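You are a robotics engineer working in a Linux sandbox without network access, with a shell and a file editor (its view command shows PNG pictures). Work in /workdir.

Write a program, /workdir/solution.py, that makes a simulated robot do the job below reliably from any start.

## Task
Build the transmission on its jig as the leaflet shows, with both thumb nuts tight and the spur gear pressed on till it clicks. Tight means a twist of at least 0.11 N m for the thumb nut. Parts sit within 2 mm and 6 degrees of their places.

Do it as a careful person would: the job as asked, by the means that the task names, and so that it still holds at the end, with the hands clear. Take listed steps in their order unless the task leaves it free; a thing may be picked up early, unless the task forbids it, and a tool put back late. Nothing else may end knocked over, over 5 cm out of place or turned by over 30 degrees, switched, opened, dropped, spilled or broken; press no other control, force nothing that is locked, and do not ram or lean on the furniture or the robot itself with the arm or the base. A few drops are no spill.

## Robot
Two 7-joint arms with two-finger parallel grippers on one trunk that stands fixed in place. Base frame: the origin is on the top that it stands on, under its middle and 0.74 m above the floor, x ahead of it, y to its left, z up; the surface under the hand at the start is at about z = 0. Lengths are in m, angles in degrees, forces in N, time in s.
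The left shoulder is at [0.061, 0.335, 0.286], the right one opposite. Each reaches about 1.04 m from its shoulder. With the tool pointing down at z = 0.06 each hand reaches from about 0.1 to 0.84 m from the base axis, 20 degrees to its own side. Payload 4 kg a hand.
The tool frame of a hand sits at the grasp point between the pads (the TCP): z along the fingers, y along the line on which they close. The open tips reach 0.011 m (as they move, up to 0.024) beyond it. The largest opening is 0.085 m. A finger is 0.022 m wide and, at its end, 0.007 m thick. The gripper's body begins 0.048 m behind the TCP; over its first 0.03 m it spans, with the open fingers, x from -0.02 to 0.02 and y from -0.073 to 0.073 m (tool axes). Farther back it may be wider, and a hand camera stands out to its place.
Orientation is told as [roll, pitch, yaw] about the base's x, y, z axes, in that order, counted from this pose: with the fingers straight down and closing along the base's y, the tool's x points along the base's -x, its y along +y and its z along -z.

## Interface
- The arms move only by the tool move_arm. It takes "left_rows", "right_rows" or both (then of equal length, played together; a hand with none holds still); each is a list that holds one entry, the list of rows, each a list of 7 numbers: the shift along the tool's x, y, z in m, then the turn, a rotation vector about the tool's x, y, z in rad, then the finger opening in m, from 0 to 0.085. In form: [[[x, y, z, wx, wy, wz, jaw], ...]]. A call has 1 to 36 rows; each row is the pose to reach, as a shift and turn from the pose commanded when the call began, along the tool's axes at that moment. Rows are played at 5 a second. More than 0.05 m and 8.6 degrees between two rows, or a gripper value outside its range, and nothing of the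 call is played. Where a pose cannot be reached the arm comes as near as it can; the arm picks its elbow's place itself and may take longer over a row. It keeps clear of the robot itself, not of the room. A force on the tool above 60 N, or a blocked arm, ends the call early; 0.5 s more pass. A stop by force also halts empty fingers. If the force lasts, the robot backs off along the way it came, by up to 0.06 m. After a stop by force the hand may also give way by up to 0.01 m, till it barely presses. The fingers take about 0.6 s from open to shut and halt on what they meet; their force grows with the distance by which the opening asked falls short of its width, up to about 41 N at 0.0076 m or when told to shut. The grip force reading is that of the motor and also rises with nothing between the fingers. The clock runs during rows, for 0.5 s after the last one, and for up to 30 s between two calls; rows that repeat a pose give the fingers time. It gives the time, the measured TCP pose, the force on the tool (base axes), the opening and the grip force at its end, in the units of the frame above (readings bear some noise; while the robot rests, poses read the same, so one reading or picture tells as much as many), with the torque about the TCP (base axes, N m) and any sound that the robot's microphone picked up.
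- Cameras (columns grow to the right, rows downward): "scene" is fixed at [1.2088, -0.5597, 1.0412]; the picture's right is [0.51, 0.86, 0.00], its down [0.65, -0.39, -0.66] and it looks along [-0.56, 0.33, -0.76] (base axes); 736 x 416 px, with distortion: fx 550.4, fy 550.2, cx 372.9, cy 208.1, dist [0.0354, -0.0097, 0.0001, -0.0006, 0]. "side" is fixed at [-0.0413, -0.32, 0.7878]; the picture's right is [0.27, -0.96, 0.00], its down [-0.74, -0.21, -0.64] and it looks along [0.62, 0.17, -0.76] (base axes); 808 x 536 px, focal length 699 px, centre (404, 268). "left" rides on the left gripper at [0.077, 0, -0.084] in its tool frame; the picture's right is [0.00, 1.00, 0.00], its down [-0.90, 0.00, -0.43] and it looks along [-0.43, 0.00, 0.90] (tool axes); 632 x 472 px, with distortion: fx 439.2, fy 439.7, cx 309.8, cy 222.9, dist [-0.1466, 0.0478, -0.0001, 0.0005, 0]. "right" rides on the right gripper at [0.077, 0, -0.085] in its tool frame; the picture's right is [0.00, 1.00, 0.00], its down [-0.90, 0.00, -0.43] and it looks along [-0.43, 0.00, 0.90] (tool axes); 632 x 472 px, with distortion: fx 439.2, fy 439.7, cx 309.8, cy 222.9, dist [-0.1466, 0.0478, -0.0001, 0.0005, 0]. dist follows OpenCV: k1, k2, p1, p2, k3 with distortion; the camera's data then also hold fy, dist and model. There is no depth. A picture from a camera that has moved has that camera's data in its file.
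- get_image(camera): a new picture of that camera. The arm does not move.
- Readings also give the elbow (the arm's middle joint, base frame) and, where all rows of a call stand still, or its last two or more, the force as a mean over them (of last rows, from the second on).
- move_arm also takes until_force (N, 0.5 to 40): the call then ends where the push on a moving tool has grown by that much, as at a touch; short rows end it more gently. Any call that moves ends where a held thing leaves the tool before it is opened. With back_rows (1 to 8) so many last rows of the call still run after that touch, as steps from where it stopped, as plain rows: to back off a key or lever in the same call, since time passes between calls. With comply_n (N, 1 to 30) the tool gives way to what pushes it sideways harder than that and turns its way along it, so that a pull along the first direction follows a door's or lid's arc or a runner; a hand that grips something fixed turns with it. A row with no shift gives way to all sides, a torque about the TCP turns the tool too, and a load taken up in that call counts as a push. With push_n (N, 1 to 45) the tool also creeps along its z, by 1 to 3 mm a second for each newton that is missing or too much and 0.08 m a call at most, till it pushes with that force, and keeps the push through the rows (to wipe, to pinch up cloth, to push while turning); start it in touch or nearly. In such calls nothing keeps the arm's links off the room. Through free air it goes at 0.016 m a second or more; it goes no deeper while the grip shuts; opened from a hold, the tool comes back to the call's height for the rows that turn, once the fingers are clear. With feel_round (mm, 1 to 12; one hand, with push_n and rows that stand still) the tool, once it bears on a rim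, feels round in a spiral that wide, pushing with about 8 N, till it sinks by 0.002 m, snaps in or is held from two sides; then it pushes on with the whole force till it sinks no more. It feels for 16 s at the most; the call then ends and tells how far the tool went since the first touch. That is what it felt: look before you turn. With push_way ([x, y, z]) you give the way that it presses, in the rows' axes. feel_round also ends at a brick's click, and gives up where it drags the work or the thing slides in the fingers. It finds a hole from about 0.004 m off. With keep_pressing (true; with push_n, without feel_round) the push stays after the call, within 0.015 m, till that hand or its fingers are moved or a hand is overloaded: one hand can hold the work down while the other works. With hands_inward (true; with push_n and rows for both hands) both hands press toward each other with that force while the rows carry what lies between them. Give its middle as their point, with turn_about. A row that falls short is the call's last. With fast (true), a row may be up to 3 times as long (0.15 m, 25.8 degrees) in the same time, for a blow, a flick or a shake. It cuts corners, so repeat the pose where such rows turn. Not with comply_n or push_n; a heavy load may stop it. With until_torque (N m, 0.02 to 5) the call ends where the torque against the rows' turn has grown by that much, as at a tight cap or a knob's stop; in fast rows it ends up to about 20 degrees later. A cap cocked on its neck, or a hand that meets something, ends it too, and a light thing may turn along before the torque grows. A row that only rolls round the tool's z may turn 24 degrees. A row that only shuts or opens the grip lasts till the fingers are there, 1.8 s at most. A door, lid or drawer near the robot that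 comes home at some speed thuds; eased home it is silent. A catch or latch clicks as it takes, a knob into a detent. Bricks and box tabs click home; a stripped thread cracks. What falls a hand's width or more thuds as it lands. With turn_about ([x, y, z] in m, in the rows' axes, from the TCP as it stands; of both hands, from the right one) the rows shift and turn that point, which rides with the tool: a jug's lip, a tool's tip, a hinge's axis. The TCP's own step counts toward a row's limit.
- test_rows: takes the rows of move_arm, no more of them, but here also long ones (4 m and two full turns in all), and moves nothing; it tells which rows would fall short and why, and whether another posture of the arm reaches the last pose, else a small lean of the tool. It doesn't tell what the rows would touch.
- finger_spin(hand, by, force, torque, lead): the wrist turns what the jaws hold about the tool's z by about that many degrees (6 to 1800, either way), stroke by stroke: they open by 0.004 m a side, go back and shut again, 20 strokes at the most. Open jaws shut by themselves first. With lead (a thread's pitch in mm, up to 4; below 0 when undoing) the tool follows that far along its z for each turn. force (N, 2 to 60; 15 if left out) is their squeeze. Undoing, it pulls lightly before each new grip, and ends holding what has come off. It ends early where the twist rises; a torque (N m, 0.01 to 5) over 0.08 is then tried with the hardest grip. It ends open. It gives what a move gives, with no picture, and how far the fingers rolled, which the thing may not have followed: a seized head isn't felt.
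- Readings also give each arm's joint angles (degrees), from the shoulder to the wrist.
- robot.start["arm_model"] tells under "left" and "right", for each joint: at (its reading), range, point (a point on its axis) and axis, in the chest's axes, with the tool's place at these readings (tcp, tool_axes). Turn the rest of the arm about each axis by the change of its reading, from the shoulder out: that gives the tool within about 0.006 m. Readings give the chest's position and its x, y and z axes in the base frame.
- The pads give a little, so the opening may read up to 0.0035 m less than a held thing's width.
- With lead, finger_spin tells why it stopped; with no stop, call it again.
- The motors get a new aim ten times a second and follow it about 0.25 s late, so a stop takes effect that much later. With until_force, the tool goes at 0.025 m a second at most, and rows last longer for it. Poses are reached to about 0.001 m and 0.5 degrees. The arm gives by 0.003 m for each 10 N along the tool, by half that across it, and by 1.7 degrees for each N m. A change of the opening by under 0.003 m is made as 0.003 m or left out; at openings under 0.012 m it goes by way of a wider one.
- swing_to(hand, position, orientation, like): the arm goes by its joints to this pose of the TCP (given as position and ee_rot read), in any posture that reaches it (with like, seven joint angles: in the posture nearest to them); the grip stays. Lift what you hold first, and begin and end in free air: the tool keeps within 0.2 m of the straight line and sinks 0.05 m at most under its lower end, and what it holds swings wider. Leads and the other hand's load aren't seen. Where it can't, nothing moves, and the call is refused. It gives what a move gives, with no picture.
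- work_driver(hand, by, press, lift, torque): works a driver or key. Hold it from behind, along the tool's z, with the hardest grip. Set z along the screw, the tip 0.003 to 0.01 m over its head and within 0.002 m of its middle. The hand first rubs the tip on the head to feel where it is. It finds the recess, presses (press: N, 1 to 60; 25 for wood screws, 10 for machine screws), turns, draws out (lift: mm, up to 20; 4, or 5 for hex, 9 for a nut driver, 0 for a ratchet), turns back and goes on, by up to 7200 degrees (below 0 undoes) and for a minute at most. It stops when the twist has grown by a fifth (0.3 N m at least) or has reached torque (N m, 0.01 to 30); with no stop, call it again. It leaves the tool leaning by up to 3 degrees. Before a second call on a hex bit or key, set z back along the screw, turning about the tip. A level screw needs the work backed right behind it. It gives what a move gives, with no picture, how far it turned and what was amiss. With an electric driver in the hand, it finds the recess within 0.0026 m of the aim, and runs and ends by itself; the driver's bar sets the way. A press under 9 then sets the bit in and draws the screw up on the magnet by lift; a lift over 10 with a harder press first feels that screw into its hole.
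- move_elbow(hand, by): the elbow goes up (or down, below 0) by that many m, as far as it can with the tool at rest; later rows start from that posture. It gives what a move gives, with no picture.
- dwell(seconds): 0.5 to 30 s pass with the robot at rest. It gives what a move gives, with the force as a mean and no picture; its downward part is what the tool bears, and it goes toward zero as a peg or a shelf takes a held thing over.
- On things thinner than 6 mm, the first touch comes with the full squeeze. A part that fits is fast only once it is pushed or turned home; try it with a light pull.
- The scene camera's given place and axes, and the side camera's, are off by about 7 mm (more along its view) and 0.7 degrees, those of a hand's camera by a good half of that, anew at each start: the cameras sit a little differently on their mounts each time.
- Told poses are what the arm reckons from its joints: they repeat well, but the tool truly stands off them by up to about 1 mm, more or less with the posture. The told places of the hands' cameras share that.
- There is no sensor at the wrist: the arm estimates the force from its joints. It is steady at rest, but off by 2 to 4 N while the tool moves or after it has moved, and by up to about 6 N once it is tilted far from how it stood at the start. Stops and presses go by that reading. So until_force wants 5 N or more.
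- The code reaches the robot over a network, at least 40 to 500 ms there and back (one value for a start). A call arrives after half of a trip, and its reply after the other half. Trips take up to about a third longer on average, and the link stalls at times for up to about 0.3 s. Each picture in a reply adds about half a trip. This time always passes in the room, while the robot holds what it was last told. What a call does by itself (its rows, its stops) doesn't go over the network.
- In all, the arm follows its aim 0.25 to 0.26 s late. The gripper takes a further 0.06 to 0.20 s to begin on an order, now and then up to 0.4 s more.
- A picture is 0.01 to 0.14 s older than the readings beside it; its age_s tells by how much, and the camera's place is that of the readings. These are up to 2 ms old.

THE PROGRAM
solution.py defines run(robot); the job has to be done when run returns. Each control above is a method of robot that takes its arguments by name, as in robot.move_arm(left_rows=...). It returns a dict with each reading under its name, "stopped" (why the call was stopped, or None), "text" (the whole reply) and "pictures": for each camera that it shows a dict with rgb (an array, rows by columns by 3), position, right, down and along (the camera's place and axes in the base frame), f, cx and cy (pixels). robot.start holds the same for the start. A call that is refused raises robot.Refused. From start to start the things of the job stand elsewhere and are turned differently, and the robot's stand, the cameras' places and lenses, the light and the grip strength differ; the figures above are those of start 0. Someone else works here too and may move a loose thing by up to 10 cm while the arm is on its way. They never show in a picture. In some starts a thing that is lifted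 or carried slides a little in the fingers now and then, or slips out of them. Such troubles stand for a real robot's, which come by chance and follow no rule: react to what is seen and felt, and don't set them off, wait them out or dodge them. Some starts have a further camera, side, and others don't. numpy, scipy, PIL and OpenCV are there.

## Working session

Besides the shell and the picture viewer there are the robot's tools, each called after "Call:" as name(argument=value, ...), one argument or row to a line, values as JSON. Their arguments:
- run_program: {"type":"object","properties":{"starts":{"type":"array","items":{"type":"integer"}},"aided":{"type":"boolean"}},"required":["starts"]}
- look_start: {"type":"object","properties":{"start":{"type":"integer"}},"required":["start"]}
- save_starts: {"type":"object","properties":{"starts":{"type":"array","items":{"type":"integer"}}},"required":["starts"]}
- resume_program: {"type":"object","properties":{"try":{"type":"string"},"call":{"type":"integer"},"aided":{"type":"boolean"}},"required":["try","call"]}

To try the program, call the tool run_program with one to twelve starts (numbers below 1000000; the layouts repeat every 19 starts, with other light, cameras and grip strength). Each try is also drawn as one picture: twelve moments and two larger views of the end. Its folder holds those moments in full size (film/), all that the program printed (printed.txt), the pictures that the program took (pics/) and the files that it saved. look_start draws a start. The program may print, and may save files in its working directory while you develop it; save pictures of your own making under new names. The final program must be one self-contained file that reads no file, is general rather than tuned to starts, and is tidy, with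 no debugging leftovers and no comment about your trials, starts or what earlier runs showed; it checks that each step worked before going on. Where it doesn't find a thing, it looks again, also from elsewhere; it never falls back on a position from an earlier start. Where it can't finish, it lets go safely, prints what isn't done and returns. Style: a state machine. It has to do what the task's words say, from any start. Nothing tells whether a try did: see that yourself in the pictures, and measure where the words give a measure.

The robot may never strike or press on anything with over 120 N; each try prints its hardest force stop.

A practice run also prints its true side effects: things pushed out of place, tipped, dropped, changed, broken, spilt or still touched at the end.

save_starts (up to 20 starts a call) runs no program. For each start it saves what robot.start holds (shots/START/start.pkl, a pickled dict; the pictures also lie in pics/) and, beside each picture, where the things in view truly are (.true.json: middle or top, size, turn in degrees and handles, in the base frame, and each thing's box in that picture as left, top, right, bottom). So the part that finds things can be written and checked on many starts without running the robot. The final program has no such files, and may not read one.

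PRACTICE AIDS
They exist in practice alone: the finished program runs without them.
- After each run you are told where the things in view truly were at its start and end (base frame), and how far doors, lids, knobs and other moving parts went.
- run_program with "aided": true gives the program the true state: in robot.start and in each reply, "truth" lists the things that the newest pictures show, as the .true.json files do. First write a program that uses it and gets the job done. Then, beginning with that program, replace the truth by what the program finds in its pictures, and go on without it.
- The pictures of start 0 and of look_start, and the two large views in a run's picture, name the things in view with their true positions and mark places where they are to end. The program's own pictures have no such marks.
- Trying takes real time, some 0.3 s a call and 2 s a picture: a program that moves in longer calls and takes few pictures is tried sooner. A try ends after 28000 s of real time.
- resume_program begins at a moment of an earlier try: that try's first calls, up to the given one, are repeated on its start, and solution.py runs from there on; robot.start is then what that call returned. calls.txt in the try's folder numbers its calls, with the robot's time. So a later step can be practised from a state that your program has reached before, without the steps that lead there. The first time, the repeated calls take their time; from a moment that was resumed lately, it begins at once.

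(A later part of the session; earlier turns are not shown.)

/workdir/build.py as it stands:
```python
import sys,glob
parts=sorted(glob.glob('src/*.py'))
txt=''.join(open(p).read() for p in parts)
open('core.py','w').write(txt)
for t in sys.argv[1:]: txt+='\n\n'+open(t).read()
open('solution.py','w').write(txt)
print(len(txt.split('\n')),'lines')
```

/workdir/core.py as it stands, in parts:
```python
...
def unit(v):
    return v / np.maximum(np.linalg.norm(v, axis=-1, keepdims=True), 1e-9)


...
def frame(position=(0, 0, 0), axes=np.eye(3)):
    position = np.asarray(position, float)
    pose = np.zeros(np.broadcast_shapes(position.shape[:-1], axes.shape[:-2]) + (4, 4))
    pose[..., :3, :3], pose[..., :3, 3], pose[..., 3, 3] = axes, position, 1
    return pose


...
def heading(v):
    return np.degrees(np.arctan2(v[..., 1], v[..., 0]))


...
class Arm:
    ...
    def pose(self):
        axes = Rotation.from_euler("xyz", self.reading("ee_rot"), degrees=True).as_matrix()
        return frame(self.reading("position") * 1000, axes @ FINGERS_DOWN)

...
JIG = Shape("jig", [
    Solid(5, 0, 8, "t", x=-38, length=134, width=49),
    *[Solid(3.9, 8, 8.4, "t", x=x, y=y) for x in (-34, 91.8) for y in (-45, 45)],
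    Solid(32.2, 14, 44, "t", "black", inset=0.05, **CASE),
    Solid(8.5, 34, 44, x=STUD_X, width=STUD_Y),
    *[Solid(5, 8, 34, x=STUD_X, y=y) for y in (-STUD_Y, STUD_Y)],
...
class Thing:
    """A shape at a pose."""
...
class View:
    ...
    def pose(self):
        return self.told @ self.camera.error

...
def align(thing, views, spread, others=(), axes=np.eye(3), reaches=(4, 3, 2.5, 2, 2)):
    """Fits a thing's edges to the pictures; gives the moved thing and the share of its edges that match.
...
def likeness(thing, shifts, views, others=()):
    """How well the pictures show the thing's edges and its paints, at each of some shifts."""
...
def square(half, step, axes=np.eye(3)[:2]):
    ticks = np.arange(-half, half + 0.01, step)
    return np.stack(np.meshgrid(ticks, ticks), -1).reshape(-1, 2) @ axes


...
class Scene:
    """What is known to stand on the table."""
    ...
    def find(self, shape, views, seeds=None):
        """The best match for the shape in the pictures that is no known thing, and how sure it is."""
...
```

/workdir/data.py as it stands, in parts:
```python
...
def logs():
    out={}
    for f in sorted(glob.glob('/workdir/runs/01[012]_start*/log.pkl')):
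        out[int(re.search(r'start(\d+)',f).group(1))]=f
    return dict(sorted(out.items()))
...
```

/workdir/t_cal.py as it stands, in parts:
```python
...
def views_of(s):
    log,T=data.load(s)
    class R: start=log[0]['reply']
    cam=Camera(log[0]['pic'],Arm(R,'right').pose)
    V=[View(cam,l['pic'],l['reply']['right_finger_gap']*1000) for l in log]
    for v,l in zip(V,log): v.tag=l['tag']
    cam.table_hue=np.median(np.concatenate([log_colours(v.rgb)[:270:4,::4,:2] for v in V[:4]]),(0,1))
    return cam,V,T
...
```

```bash
cd /workdir && cat src/d_vision.py src/e_scene.py
```

```text
# ---------------------------------------------------------------- pictures

# Lowest and highest log red and log blue (over green) and log brightness, against the table's.
PAINTS = {
    "table": ((-0.05, -0.05, -1.0), (0.05, 0.05, 1.0)),
    "steel": ((0.05, -0.33, -1.3), (0.25, -0.03, 2.0)),
    "white": ((0.07, -0.18, -0.2), (0.2, -0.02, 2.0)),
    "paper": ((0.07, -0.25, -0.5), (0.25, -0.02, 2.0)),
    "black": ((0.02, -0.42, -4.0), (0.3, -0.01, -0.7)),
    "cream": ((0.08, -0.4, -0.5), (0.21, -0.19, 2.0)),
    "brass": ((0.03, -2.0, -2.0), (0.34, -0.42, 2.0)),
    "wood": ((0.25, -0.52, -1.0), (0.46, -0.24, 1.0)),
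    "red": ((0.5, -0.4, -3.0), (3.0, 0.15, 1.0)),
    "blue": ((-5.0, 0.02, -3.0), (-0.38, 0.8, 1.0)),
    "navy": ((-0.38, 0.06, -1.5), (0.12, 0.6, 1.0)),
}


def log_colours(rgb):
    r, g, b = np.moveaxis(np.log(cv2.GaussianBlur(rgb, (0, 0), 0.8) + 6), -1, 0)
    return np.stack([r - g, b - g, (r + g + b) / 3], -1)


def sample(image, uv):
    rows = uv.astype(np.float32).reshape(len(uv), -1, 2)
    values = cv2.remap(image, rows[..., 0], rows[..., 1], cv2.INTER_LINEAR, borderMode=cv2.BORDER_CONSTANT)
    return values.reshape(uv.shape[:-1] + image.shape[2:])


def nudge(x):
    return frame(x[:3], turn(x[3:6]))


class Camera:
    """The hand camera: where it sits on the tool, how far off that it truly is, the table's hue."""

    def __init__(self, picture, tool):
        self.on_tool = inverse(tool) @ self.told(picture)
        self.error = np.eye(4)
        self.table_hue = None

    @staticmethod
    def told(picture):
        axes = np.array([picture["right"], picture["down"], picture["along"]], float).T
        return frame(np.array(picture["position"]) * 1000, Rotation.from_matrix(axes).as_matrix())


class View:
    """One picture of the hand camera."""

    def __init__(self, camera, picture, gap):
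        self.camera, self.gap = camera, gap
        self.rgb = picture["rgb"].astype(np.float32)
        self.told = camera.told(picture)
        self.tool = self.told @ inverse(camera.on_tool)
        self.focal = np.array([picture["f"], picture.get("fy", picture["f"])])
        self.middle = np.array([picture["cx"], picture["cy"]])
        self.lens = np.array(picture.get("dist", np.zeros(5)), float)
        self.maps = {}

    @property
    def pose(self):
        return self.told @ self.camera.error

    @property
    def eye(self):
        return self.pose[:3, 3]

    def pixels(self, q):
        """Where points given in the camera's frame show."""
        x, y = (np.clip(q[..., k] / np.maximum(q[..., 2], 1), -1.3, 1.3) for k in (0, 1))
        k1, k2, p1, p2, k3 = self.lens
        r = x * x + y * y
        gain = 1 + r * (k1 + r * (k2 + r * k3))
        bent = np.stack([x * gain + 2 * p1 * x * y + p2 * (r + 2 * x * x),
                         y * gain + 2 * p2 * x * y + p1 * (r + 2 * y * y)], -1)
        return bent * self.focal + self.middle

    def project(self, points):
        return self.pixels(carry(inverse(self.pose), points))

    def clear(self):
        """1 where the picture shows the room, 0 on the fingers and the border."""
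        key = self.camera.error.tobytes()
        if key not in self.maps:
            mask = np.zeros(self.rgb.shape[:2], np.float32)
            mask[4:-4, 4:-4] = 1
            for box in finger_boxes(self.gap):
                outline = cv2.convexHull(self.project(carry(self.tool, box)).astype(np.int32))
                cv2.fillConvexPoly(mask, outline, 0)
            self.maps[key] = cv2.erode(mask, np.ones((5, 5)))
        return self.maps[key]

    def shows(self, points, things=()):
        seen = sample(self.clear(), self.project(points)) > 0.9
        for thing in things:
            if seen.any():
                seen[seen] = ~thing.hides(points[seen], self.eye)
        return seen

    def colours(self):
        if "colours" not in self.maps:
            colours = log_colours(self.rgb) - np.r_[self.camera.table_hue, 0].astype(np.float32)
            table = np.linalg.norm(colours[..., :2], axis=-1) < 0.06
            colours[..., 2] -= np.median(colours[..., 2][table if table.any() else ~table])
            self.maps["colours"] = colours
        return self.maps["colours"]

    def paint(self, name):
        """1 where the picture has a paint, 0 elsewhere."""
        if name not in self.maps:
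            self.maps[name] = cv2.inRange(self.colours(), *PAINTS[name]).astype(np.float32) / 255
        return self.maps[name]

    def grain(self, blur):
        """The direction of the edges at each pixel, as cosine and sine of twice its angle."""
        if blur not in self.maps:
            soft = cv2.GaussianBlur(np.sqrt(self.rgb), (0, 0), blur)
            gx, gy = (cv2.Sobel(soft, cv2.CV_32F, k, 1 - k) * (blur / 8) for k in (1, 0))
            xx, yy, xy = (gx * gx).sum(-1), (gy * gy).sum(-1), (gx * gy).sum(-1)
            lines = np.stack([xx - yy, 2 * xy], -1) / (xx + yy + 0.3 ** 2)[..., None]
            self.maps[blur] = lines * self.clear()[..., None]
        return self.maps[blur]

    def edges(self, thing, others):
        """The visible edge points of a thing, in its own frame, and their normals in the picture."""
        points, tangents, source = thing.shape.edges(carry(inverse(thing.pose), self.eye[None])[0])
        seen = self.shows(carry(thing.pose, points), [thing, *others])
        points, tangents = points[seen], tangents[seen]
        way = unit(self.project(carry(thing.pose, points + 0.05 * tangents)) - self.project(carry(thing.pose, points)))
        self.source = source[seen]
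        return points, way[:, ::-1] * [1, -1]

    def scale(self, point):
        """Pixels for each mm at a point."""
        return self.focal[0] / np.linalg.norm(point - self.eye)

    def nearest_edges(self, uv, normals, reach, breadth):
        """For each pixel, the offset along its normal to the likeliest edge, and that edge's contrast."""
        steps = np.arange(-np.ceil(reach) - 3, np.ceil(reach) + 3.1, 0.5)
        across = uv[:, None] + steps[:, None] * normals[:, None]
        along = (normals[:, ::-1] * [1, -1])[:, None]
        profile = np.mean([sample(self.rgb, across + k * breadth * along) for k in np.linspace(-1, 1, 5)], 0)
        slope = 2 * np.linalg.norm(gaussian_filter1d(profile, 1.6, axis=1, order=1), axis=2)
        peak = (slope == maximum_filter(slope, (1, 3))) & (np.abs(steps) <= reach)
        appeal = peak * np.sqrt(slope) * np.exp(-(steps / reach) ** 2)
        best = np.clip(appeal.argmax(1), 1, len(steps) - 2)
        before, at, after = (slope[np.arange(len(uv)), best + k] for k in (-1, 0, 1))
        offset = steps[best] + 0.25 * (before - after) / np.minimum(before - 2 * at + after, -1e-6)
        return np.where(peak.any(1), offset, reach), at * peak.any(1)


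def align(thing, views, spread, others=(), axes=np.eye(3), reaches=(4, 3, 2.5, 2, 2)):
    """Fits a thing's edges to the pictures; gives the moved thing and the share of its edges that match.

    spread tells how far it may shift along, and turn about, the given axes.
    """
    pivot, spread, x = frame(thing.centre, axes), np.array(spread, float), np.zeros(6)
    local = inverse(pivot) @ thing.pose
    for reach in reaches:
        now = Thing(thing.shape, pivot @ nudge(x) @ local)
        trials = np.array([pivot @ nudge(x + 0.01 * step) @ local for step in np.eye(6)])
        normal, pull, matches = np.diag(spread ** -2), -x / spread ** 2, []
        for view in views:
            points, normals = view.edges(now, others)
            if len(points) < 8:
                continue
            uv, scale = view.project(carry(now.pose, points)), view.scale(now.centre)
            offset, contrast = view.nearest_edges(uv, normals, reach, max(1.0, 1.1 * scale))
            slopes = np.sum((view.project(carry(trials, points)) - uv) * normals, -1) / 0.01
            weight = np.clip(contrast / 8 - 0.15, 0, 1) / (1 + (3 * offset / reach) ** 2)
            normal += (slopes * weight) @ slopes.T
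            pull += (slopes * weight) @ offset
            matches.append((np.abs(offset) < 0.7 + 0.3 * scale) & (contrast > 2.5))
            LOG.append((view, uv, offset, contrast, view.source, normals, scale))
        x += np.linalg.solve(normal, pull)
    return Thing(thing.shape, pivot @ nudge(x) @ local), np.concatenate(matches).mean() if matches else 0.0


def likeness(thing, shifts, views, others=()):
    """How well the pictures show the thing's edges and its paints, at each of some shifts."""
    edges, paints = [], []
    for view in views:
        points, normals = view.edges(thing, others)
        if len(points) < 8:
            continue
        slide = view.project(thing.centre + shifts) - view.project(thing.centre[None])
        uv = view.project(carry(thing.pose, points)) + slide[:, None]
        twice = np.c_[normals[:, 0] ** 2 - normals[:, 1] ** 2, 2 * normals[:, 0] * normals[:, 1]]
        blur = 1.0 if view.scale(thing.centre) < 1.8 else 1.8
        edges.append(np.sum(sample(view.grain(blur), uv) * twice, -1))
        spots = carry(thing.pose, thing.shape.spots)
        seen = view.shows(spots, [thing, *others])
        for name in set(thing.shape.paints[seen]):
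            uv = view.project(spots[seen & (thing.shape.paints == name)]) + slide[:, None]
            paints.append(sample(view.paint(name), uv))
    if not paints:
        return np.zeros(len(shifts)), np.zeros(len(shifts))
    return np.hstack(edges).mean(1), np.hstack(paints).mean(1)


LOG = []

# ---------------------------------------------------------------- finding things

CELL = 4.0
GRID = np.stack(np.meshgrid(np.arange(110, 1010, CELL), np.arange(-364, 260, CELL), [0.0]), -1)[:, :, 0]
LEAFLET_SLOPE = 63.0
WIDE_REACHES = (12, 9, 7, 5, 4, 3, 2.5, 2)

# The tilts in which a thing comes to rest, and the yaws in which it looks different.
TILTS = {BEARING: (0, 90), DIFFERENTIAL: (0, 41, 128), IDLER: (0, 49, 127), TOP_SHAFT: (0, 96),
         COVER: (0,), NUT: (0, 90), SPUR: (0,), BLOCK: (0,), JIG: (0,)}
YAWS = {JIG: range(0, 360, 10), COVER: range(0, 360, 10), BLOCK: range(0, 180, 6)}


def square(half, step, axes=np.eye(3)[:2]):
    ticks = np.arange(-half, half + 0.01, step)
    return np.stack(np.meshgrid(ticks, ticks), -1).reshape(-1, 2) @ axes


def resting(shape, axes, spot):
    """The thing turned by axes, with its middle over a spot and its lowest point at the spot's height."""
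    middle = axes @ shape.centre
    return Thing(shape, frame(spot - [middle[0], middle[1], (shape.hull @ axes[2]).min()], axes))


def from_above(views, paint, heights):
    """For each cell of the grid, the share of the pictures that show a paint at its height."""
    points = GRID + np.asarray(heights)[..., None] * UP
    found, seen = np.zeros((2,) + GRID.shape[:2])
    for view in views:
        uv = view.project(points)
        weight = sample(view.clear(), uv)
        found, seen = found + weight * sample(view.paint(paint), uv), seen + weight
    return found / np.maximum(seen, 0.5)


def calibrate(jig, views):
    """Finds the camera's error on its mount, and the jig, from pictures taken round the jig."""
    camera, sights = views[0].camera, []
    for view in views:
        tries = []
        for nearer in (-8, 0, 8):
            shifts = square(9, 1.5) + nearer * unit(view.eye - jig.centre)
            start = Thing(JIG, frame(shifts[likeness(jig, shifts, [view])[0].argmax()]) @ jig.pose)
            tries.append(align(start, [view], [8, 8, 8, 0.7, 0.7, 2], reaches=(6, 5, 4, 3, 2.5, 2, 2)))
        seen, match = max(tries, key=lambda t: t[1])
        if match > 0.65:
            sights.append((view.told, carry(inverse(view.pose) @ seen.pose, JIG.points[::10])))
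    if len(sights) < 3:
        raise Trouble("the jig shows in too few pictures")

    def misfit(x):
        points = carry(flat(x[6], x[7], 0, x[8]), JIG.points[::10])
        apart = np.ravel([carry(told @ nudge(x), seen) - points for told, seen in sights])
        return np.r_[apart / np.sqrt(len(points)) / 0.3, x[:6] / [3, 3, 6, 0.4, 0.4, 0.4]]

    x = least_squares(misfit, np.r_[np.zeros(6), jig.pose[:2, 3], heading(jig.pose[:3, 0])]).x
    camera.error = nudge(x)
    LOG.append((len(sights), np.sqrt((misfit(x)[:-6] ** 2).sum() / len(sights)) * 0.3))
    return Thing(JIG, flat(x[6], x[7], 0, x[8]))


def find_leaflet(views):
    """The leaflet, from the line along which its paper meets the table."""
    paper = from_above(views, "paper", 2.0).astype(np.float32)
    paper[GRID[..., 1] < 0] = 0
    best = (0.3, None)
    for yaw in np.arange(-40, 40.1, 1.0):
        turned = carry(flat(560, 120, 0, yaw), GRID - [560, -50, 0])
        strip = cv2.blur(sample(paper, (turned - GRID[0, 0])[..., :2] / CELL), (int(420 / CELL), 2),
                         borderType=cv2.BORDER_CONSTANT)
        step = strip[2:] - strip[:-2]
        row, column = np.unravel_index(step.argmax(), step.shape)
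        if step[row, column] > best[0]:
            foot = (turned[row, column] + turned[row + 1, column]) / 2
            best = step[row, column], flat(*foot, yaw) @ frame(axes=turn([LEAFLET_SLOPE, 0, 0]))
    return None if best[1] is None else Thing(LEAFLET, best[1])


class Scene:
    """What is known to stand on the table."""

    def __init__(self):
        self.things = []

    def near(self, point, reach, but=()):
        return [t for t in self.things if t not in but and np.linalg.norm(t.centre - point) < reach + t.shape.radius]

    def floor(self, points):
        """The height of what lies under points."""
        height = np.zeros(points.shape[:-1])
        for thing in self.things:
            if thing.shape in (JIG, BLOCK, COVER) and thing.tilt < 5:
                for level in sorted({s.z0 if s.hole else s.z1 for s in thing.shape.solids}):
                    z = thing.pose[2, 3] + level
                    under = thing.distance(points * [1, 1, 0] + (z - 0.7) * UP) < 0
                    height = np.where(under, np.maximum(height, z), height)
        return height

    def seeds(self, shape, views, count):
        """The spots that most look like the shape's paint."""
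        paint = shape.paints[0]
        lift = shape.spots[shape.paints == paint, 2].mean()
        floor = self.floor(GRID)
        found = from_above(views, paint, floor + lift)
        for thing in self.things:
            found[thing.distance(GRID + (floor + lift)[..., None] * UP) < 1] = 0
            if thing.shape is LEAFLET:
                found[thing.distance(GRID + 5 * UP) < 4] = 0
        size = 0.45 * shape.radius / CELL
        found = cv2.GaussianBlur(found, (0, 0), size) - 0.6 * cv2.GaussianBlur(found, (0, 0), 3 * size)
        seeds = []
        while len(seeds) < count and found.max() > 0.02:
            seeds.append(GRID[np.unravel_index(found.argmax(), found.shape)])
            found[np.abs(GRID - seeds[-1]).max(-1) < max(17, shape.radius / 2)] = 0
        return seeds

    def settle(self, thing, views, but=()):
        """Fits a resting thing to the pictures; gives it and how sure that is, from 0 to 1."""
        others = self.near(thing.centre, 80, but)
        large = thing.shape in YAWS
        spread = [6, 6, 0.2, 0.15, 0.15, 6 if large else 0.01] if thing.tilt < 3 else [6, 6, 1, 6, 6, 8]
        thing, match = align(thing, views, spread, others, reaches=WIDE_REACHES if large else (5, 4, 3, 2.5, 2, 2))
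        edges, paints = likeness(thing, np.zeros((1, 3)), views, others)
        LOG.append((match, edges[0], paints[0]))
        return thing, match * min(1, paints[0] / 0.5) * min(1, max(edges[0], 0) / 0.15)

    def guesses(self, shape, tilt, seed, views):
        """The likeliest pose round a seed for each level and yaw, with its score."""
        shifts = square(max(12, shape.radius // 4), 1.5 if shape.radius < 40 else 3)
        others = self.near(seed, 80)
        levels = self.floor(seed + shifts)
        for level in np.unique(levels):
            if np.mean(levels == level) > 0.08:
                for yaw in range(0, 360, 15) if tilt else YAWS.get(shape, [0]):
                    thing = resting(shape, turn(UP * yaw) @ turn([0, tilt, 0]), seed + level * UP)
                    edges, paints = likeness(thing, shifts, views, others)
                    scores = (2 * edges + paints) - (levels != level)
                    yield scores.max(), Thing(shape, frame(shifts[scores.argmax()]) @ thing.pose)

    def find(self, shape, views, seeds=None):
        """The best match for the shape in the pictures that is no known thing, and how sure it is."""
        if seeds is None:
            seeds = self.seeds(shape, views, 30 if shape is TOP_SHAFT else 2 if shape in YAWS else 6)
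        best = None, 0.0
        for tilt in TILTS[shape]:
            guesses = []
            for seed in seeds[:3] if tilt else seeds:
                showing = [v for v in views if v.shows(np.array([seed + shape.centre[2] * UP]))[0]]
                showing.sort(key=lambda v: -v.scale(seed))
                guesses += [(*g, showing[:5]) for g in self.guesses(shape, tilt, seed, showing[:2 if tilt else 4])]
            for _, guess, showing in sorted(guesses, key=lambda g: -g[0])[:4]:
                thing, sure = self.settle(guess, showing)
                overlap = min([t.distance(carry(thing.pose, shape.hull)).min() for t in self.things], default=0)
                twin = any(t.shape is shape and np.linalg.norm(t.centre - thing.centre) < 8 for t in self.things)
                if overlap > -3 and not twin and sure > best[1]:
                    best = thing, sure
            if best[1] > 0.75:
                break
        return best
```

```bash
cd /workdir && cat t_find.py t_cal.py data.py dev/collect.py; ls dev runs
```

```text
from t_cal import *
import sys
np.set_printoptions(suppress=True,precision=2,linewidth=170)
NAME={v:k for k,v in KIND.items()}
def one(s):
    cam,V,T=views_of(s);t0=time.time();sc=Scene();out=''
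    J,q=sc.find(JIG,V[:5]);out+=f'{s}: jig0 {J.pose[:2,3]} {q:.2f} '
    J=calibrate(J,[V[2]]+V[5:9]);out+=f'{J.pose[:2,3]} {heading(J.pose[:3,0]):.2f} n,rms {np.array(core.LOG[-1])} cam {cam.error[:3,3]} t{time.time()-t0:.1f}';sc.things.append(J)
    L=find_leaflet(V[:9]);t=[t for t in T if t['name']=='leaflet'][0]
    if L: sc.things.append(L);out+=f" leaf {carry(inverse(flat(*(np.array(t['centre'][:2])*1000),0,t['yaw'])),L.pose[None,:3,3])[0,:2]} {heading(L.pose[:3,0])-t['yaw']:.0f}"
    out+='\n   '
    for sh in (BLOCK,COVER,SPUR,DIFFERENTIAL,IDLER,NUT,NUT,BEARING,BEARING,TOP_SHAFT):
        th,q=sc.find(sh,V[:9])
        if th is None: out+=f' {sh.name[:5]} NONE';continue
        t=min([t for t in T if t['name']==NAME[sh]],key=lambda t:np.linalg.norm(np.array(t['centre'])*1000-th.centre));e=np.linalg.norm(np.array(t['centre'])*1000-th.centre)
        out+=f" {sh.name[:5]} {q:.2f} {e:.1f}{'!!' if e>2.5 or abs(th.tilt-t['tilt'])>4 else ''}"+(f"(t{th.tilt:.0f})" if th.tilt>2 else '');sc.things.append(th)
    pickle.dump(([(t.shape.name,t.pose) for t in sc.things],cam.error),open(f'v/scene{s}.pkl','wb'))
    return out+f' t{time.time()-t0:.0f}'
if __name__=='__main__':
    from multiprocessing import Pool
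    cv2.setNumThreads(1)
    with Pool(2) as p:
        for o in p.imap(one,[int(a) for a in sys.argv[1:]] or list(data.logs())): print(o,flush=True)
from core import *
import core,data,pickle,time
KIND={'differential gear':DIFFERENTIAL,'idler gear':IDLER,'top shaft':TOP_SHAFT,'large ball bearing':BEARING,'gear cover':COVER,'thumb nut':NUT,'spur gear':SPUR,'gear block':BLOCK}
def views_of(s):
    log,T=data.load(s)
    class R: start=log[0]['reply']
    cam=Camera(log[0]['pic'],Arm(R,'right').pose)
    V=[View(cam,l['pic'],l['reply']['right_finger_gap']*1000) for l in log]
    for v,l in zip(V,log): v.tag=l['tag']
    cam.table_hue=np.median(np.concatenate([log_colours(v.rgb)[:270:4,::4,:2] for v in V[:4]]),(0,1))
    return cam,V,T
def true_thing(t):
    sh=KIND[t['name']];R=turn(UP*t['yaw']);return Thing(sh,frame(np.array(t['centre'])*1000-R@sh.centre,R))
def draw(v,things,s=1,gamma=.7):
    im=cv2.resize((255*(v.rgb/255)**gamma*(0.6+.4*v.clear()[...,None])).astype(np.uint8),None,fx=s,fy=s,interpolation=cv2.INTER_CUBIC)
    for t in things:
        P,n=v.edges(t,[o for o in things if o is not t])
        for p in v.project(carry(t.pose,P)): cv2.circle(im,tuple(np.round((p+.5)*s-.5).astype(int)),1 if s>1 else 0,(0,255,0),-1)
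    return im
if __name__=='__main__':
    out={}
    for s in data.logs():
        cam,V,T=views_of(s);t0=time.time()
        x={3:565,11:465,15:465}.get(s,515)
        J,q=align(Thing(JIG,flat(x,-70)),V[5:9]+[V[2]],[10,10,.3,.02,.02,3],reaches=(14,12,9,7,5,4,3,2.5,2,2),calibrate=True)
        print(s,J.pose[:3,3].round(2),heading(J.pose[:3,0]).round(2),q.round(2),cam.error[:3,3].round(2),Rotation.from_matrix(cam.error[:3,:3]).as_rotvec(degrees=True).round(2),round(time.time()-t0,1))
        out[s]=(J.pose,cam.error)
        if s==4: data.mont([draw(V[i],[J]) for i in (5,6,7,12)],2,'v/a.png')
    pickle.dump(out,open('cal.pkl','wb'))
import pickle,glob,numpy as np,re
from PIL import Image
def logs():
    out={}
    for f in sorted(glob.glob('/workdir/runs/01[012]_start*/log.pkl')):
        out[int(re.search(r'start(\d+)',f).group(1))]=f
    return dict(sorted(out.items()))
def load(s): return pickle.load(open(logs()[s],'rb'))
def mont(ims,cols,out):
    ims=[Image.fromarray(i) if isinstance(i,np.ndarray) else i for i in ims]
    W=max(i.width for i in ims);H=max(i.height for i in ims)
    M=Image.new('RGB',(W*cols,H*((len(ims)+cols-1)//cols)))
    for j,i in enumerate(ims): M.paste(i,((j%cols)*W,(j//cols)*H))
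    M.save(out)
import pickle
def run(robot):
    L,A=Arm(robot,'left'),Arm(robot,'right');log=[]
    L.move(tool_pose([360,290,470,0,0,25]));print('left',L.reply['stopped'],L.reading('joint angles'))
    q=A.reading('joint angles')
    if abs(q[0])>90 or q[1]<0: A.call('swing_to',position=list(HOME[:3]/1000),orientation=[0,0,0],like=HOME_JOINTS)
    cur=stance_of(A.aim)
    def go(s):
        nonlocal cur
        s=np.array(s,float);ok=A.play(tool_pose(between([cur,s])));cur=s
        if not ok:
            c=stance_of(A.aim);c[5]=s[5]+wrap(c[5]-s[5]);cur=c;print('SHORT',s,[l for l in A.reply['text'].split('\n') if 'stopped' in l or 'reach' in l])
    def snap(tag):
        r=robot.get_image(camera='right');log.append(dict(tag=tag,pic=r['pictures']['right'],truth=r.get('truth'),reply={k:v for k,v in A.reply.items() if k!='pictures'},aim=A.aim))
    for s in ([260,-80,270,0,20,0],[350,-80,270,0,0,0],[520,-80,270,0,0,0],[660,-80,260,0,-5,0],[760,-80,240,0,-22,0]):
        go(s);snap('survey')
    J=np.array([545,-70,25.])
    for yaw,tilt in((0,30),(-100,15),(-190,30),(-280,15)):
        R=turn(UP*yaw)@turn([0,25.5-tilt,0])@FINGERS_DOWN
        p=J-R@(np.array([77,0,-85])+250*np.array([-.431,0,.902]))
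        s=stance_of(frame(p,R));s[5]=yaw;go(s);snap('jig')
    go([500,-100,200,0,0,-60])
    T=[t for t in robot.start['truth'] if t['name'] not in('leaflet','gear block')]
    for t in sorted(T,key=lambda t:t['centre'][0]):
        c=np.array(t['centre'])*1000;az=heading(c-SHOULDER);best=None
        for lean in (0,10,20,30,40):
            for yaw in ((az-60,az-30) if c[1]<0 else (20,az-25)):
                s=np.r_[c,lean*np.array([np.sin(np.radians(az)),-np.cos(np.radians(az))]),yaw];P=tool_pose(s);s[:3]-=P[:3,2]*(110-c[2]*.5)
                if best is None and in_reach(tool_pose(s),1): best=s
        if best is None: print('none',t);continue
        A.jaw=45;go(best);snap(t['name'])
    print(A.reply['time_s'],A.reading('joint angles'),np.round(posture(A.pose)))
    pickle.dump((log,robot.start['truth']),open('log.pkl','wb'))
dev:
collect.py

runs:
002_start0
003_start0
004_start9
005_start9
006_start7
007_start7
008_start7
009_start9
010_start0
010_start14
010_start15
010_start8
011_start1
011_start10
011_start11
011_start12
011_start13
011_start2
011_start3
011_start4
011_start5
011_start6
011_start7
011_start9
012_start16
012_start17
012_start18
```

View /workdir/start0/pics/000_scene.png

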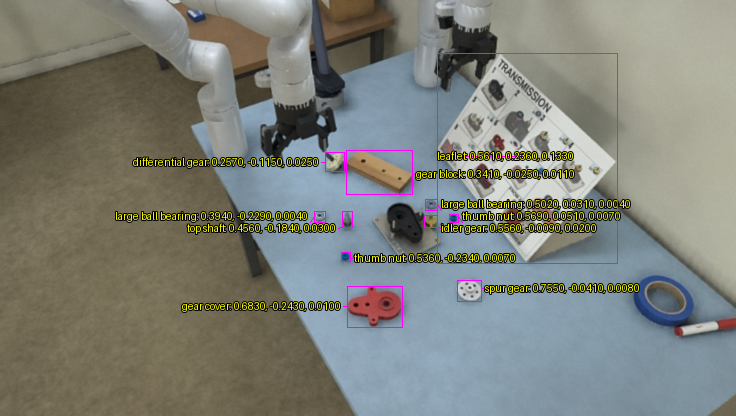

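View /workdir/start0/pics/000_side.png

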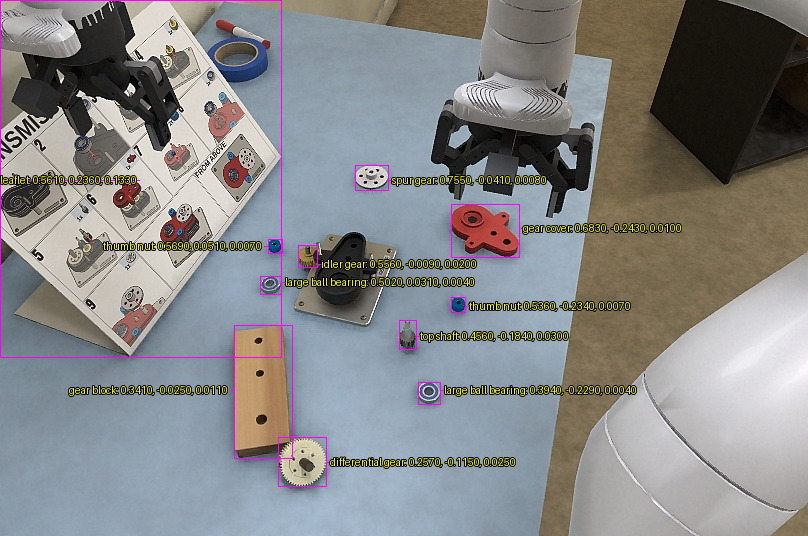

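```bash
cd /workdir && cat > t_a.py <<'E'
from t_cal import *
import sys
np.set_printoptions(suppress=True,precision=2,linewidth=170)
def one(s):
    cam,V,T=views_of(s);sc=Scene()
    J,q=sc.find(JIG,V[:5]);out=f'{s}: jig0 {J.pose[:2,3]} {heading(J.pose[:3,0]):.1f} {q:.2f} '
    for view in [V[2]]+V[5:9]:
        tries=[]
        for nearer in (-8,0,8):
            shifts = square(9, 1.5) + nearer * unit(view.eye - J.centre)
            start = Thing(JIG, frame(shifts[likeness(J, shifts, [view])[0].argmax()]) @ J.pose)
            tries.append(align(start, [view], [8, 8, 8, 0.7, 0.7, 2], reaches=(6, 5, 4, 3, 2.5, 2, 2)))
        seen,m=max(tries,key=lambda t:t[1]);out+=f' | {m:.2f} {(seen.pose[:3,3]-J.pose[:3,3]).round(0)}'
    return out
if __name__=='__main__':
    from multiprocessing import Pool
    cv2.setNumThreads(1)
    with Pool(2) as p:
        for o in p.imap(one,[int(a) for a in sys.argv[1:]] or list(data.logs())): print(o,flush=True)
E
python3 build.py && python3 t_a.py
```

```text
774 lines
0: jig0 [506.56 -67.79] -0.1 0.54  | 0.91 [ 2.  0. -3.] | 0.91 [ 3.  0. -5.] | 0.95 [10.  3. -4.] | 0.93 [10. -5. -5.] | 0.92 [ 4. -6. -4.]
1: jig0 [518.69 -72.78] -0.1 0.84  | 0.95 [ 1.  0. -2.] | 0.96 [ 1.  0. -2.] | 0.97 [-5. -1. -3.] | 0.95 [-7.  3. -2.] | 0.90 [-2.  3. -3.]
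2: jig0 [512.59 -75.08] 0.0 0.89  | 0.90 [-0. -0.  0.] | 0.91 [-0.  1. -0.] | 0.96 [-4.  5.  0.] | 0.93 [ 1.  8. -0.] | 0.93 [ 4.  3. -0.]
3: jig0 [564.35 -71.4 ] -0.3 0.82  | 0.91 [-0.  0.  2.] | 0.92 [-1.  0.  2.] | 0.92 [-2.  0.  2.] | 0.93 [-1.  2.  2.] | 0.94 [0. 2. 1.]
4: jig0 [513.05 -74.57] -0.2 0.57  | 0.96 [ 3. -0. -5.] | 0.95 [ 4.  0. -6.] | 0.96 [-5.  4. -7.] | 0.98 [-3. 11. -6.] | 0.95 [ 6.  6. -7.]
5: jig0 [509.99 -66.95] -0.6 0.65  | 0.91 [ 1.  0. -2.] | 0.85 [ 2.  1. -3.] | 0.93 [ 8.  0. -3.] | 0.95 [ 6. -6. -3.] | 0.87 [ 1. -6. -3.]
6: jig0 [513.71 -74.11] -0.3 0.72  | 0.93 [0. 0. 0.] | 0.92 [-0.  0. -0.] | 0.96 [-5.  6.  0.] | 0.96 [ 1. 10. -0.] | 0.92 [ 6.  5. -0.]
7: jig0 [515.37 -74.27] -0.3 0.90  | 0.93 [-0.  0.  1.] | 0.91 [0. 1. 1.] | 0.94 [-3.  2.  1.] | 0.97 [-2.  5.  0.] | 0.95 [1. 3. 1.]
8: jig0 [516.48 -68.06] 0.1 0.87  | 0.94 [-1.  0.  2.] | 0.93 [-2. -0.  2.] | 0.96 [-1. -5.  2.] | 0.96 [-4. -4.  2.] | 0.95 [-4. -0.  2.]
9: jig0 [514.02 -70.61] -0.2 0.87  | 0.92 [ 0.  0. -0.] | 0.88 [ 0. -0. -1.] | 0.96 [ 1.  1. -1.] | 0.95 [ 2.  1. -2.] | 0.93 [ 2. -0. -1.]
10: jig0 [512.06 -73.67] -0.0 0.50  | 0.94 [-3.  0.  7.] | 0.91 [-3.  1.  6.] | 0.97 [1. 7. 8.] | 0.96 [9. 5. 6.] | 0.95 [ 4. -1.  7.]
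11: jig0 [461.94 -73.92] 4.9 0.44  | 0.54 [  7.   1. -15.] | 0.41 [-4. -2.  2.] | 0.45 [ 5.  6. -6.] | 0.55 [  2.   7. -10.] | 0.45 [  6.   1. -10.]
12: jig0 [514.61 -67.94] 0.1 0.41  | 0.94 [-3. -0.  9.] | 0.94 [-5. -0.  7.] | 0.97 [ 2. -2.  8.] | 0.95 [ 2. -5.  7.] | 0.90 [-3. -3.  8.]
13: jig0 [509.82 -77.63] -0.1 0.86  | 0.93 [-0.  0.  1.] | 0.89 [ 1.  0. -0.] | 0.93 [-2. 13.  1.] | 0.51 [11.  9.  2.] | 0.94 [11.  2.  1.]
14: jig0 [513.99 -69.38] -0.2 0.53  | 0.91 [ 3.  1. -5.] | 0.87 [ 3.  1. -5.] | 0.94 [-1. -2. -6.] | 0.92 [-4.  1. -5.] | 0.91 [-0.  2. -6.]
15: jig0 [466.45 -73.2 ] -0.2 0.94  | 0.97 [-0. -0.  1.] | 0.95 [-1. -0. -0.] | 0.96 [-4.  3. -1.] | 0.94 [-1.  7. -1.] | 0.92 [ 3.  3. -1.]
16: jig0 [507.29 -73.23] -0.1 0.88  | 0.93 [-0. -0.  1.] | 0.91 [ 0. -0.  0.] | 0.96 [5. 9. 1.] | 0.57 [13.  3.  2.] | 0.91 [ 8. -5.  1.]
17: jig0 [517.23 -73.39] 0.1 0.80  | 0.93 [-0. -0.  1.] | 0.90 [1. 0. 1.] | 0.95 [-5.  1.  1.] | 0.97 [-5.  6.  0.] | 0.90 [1. 6. 0.]
18: jig0 [513.6  -74.64] -0.3 0.85  | 0.93 [-0.  0.  2.] | 0.90 [-1.  0.  1.] | 0.97 [-4.  5.  1.] | 0.92 [1. 8. 0.] | 0.94 [4. 3. 1.]
```

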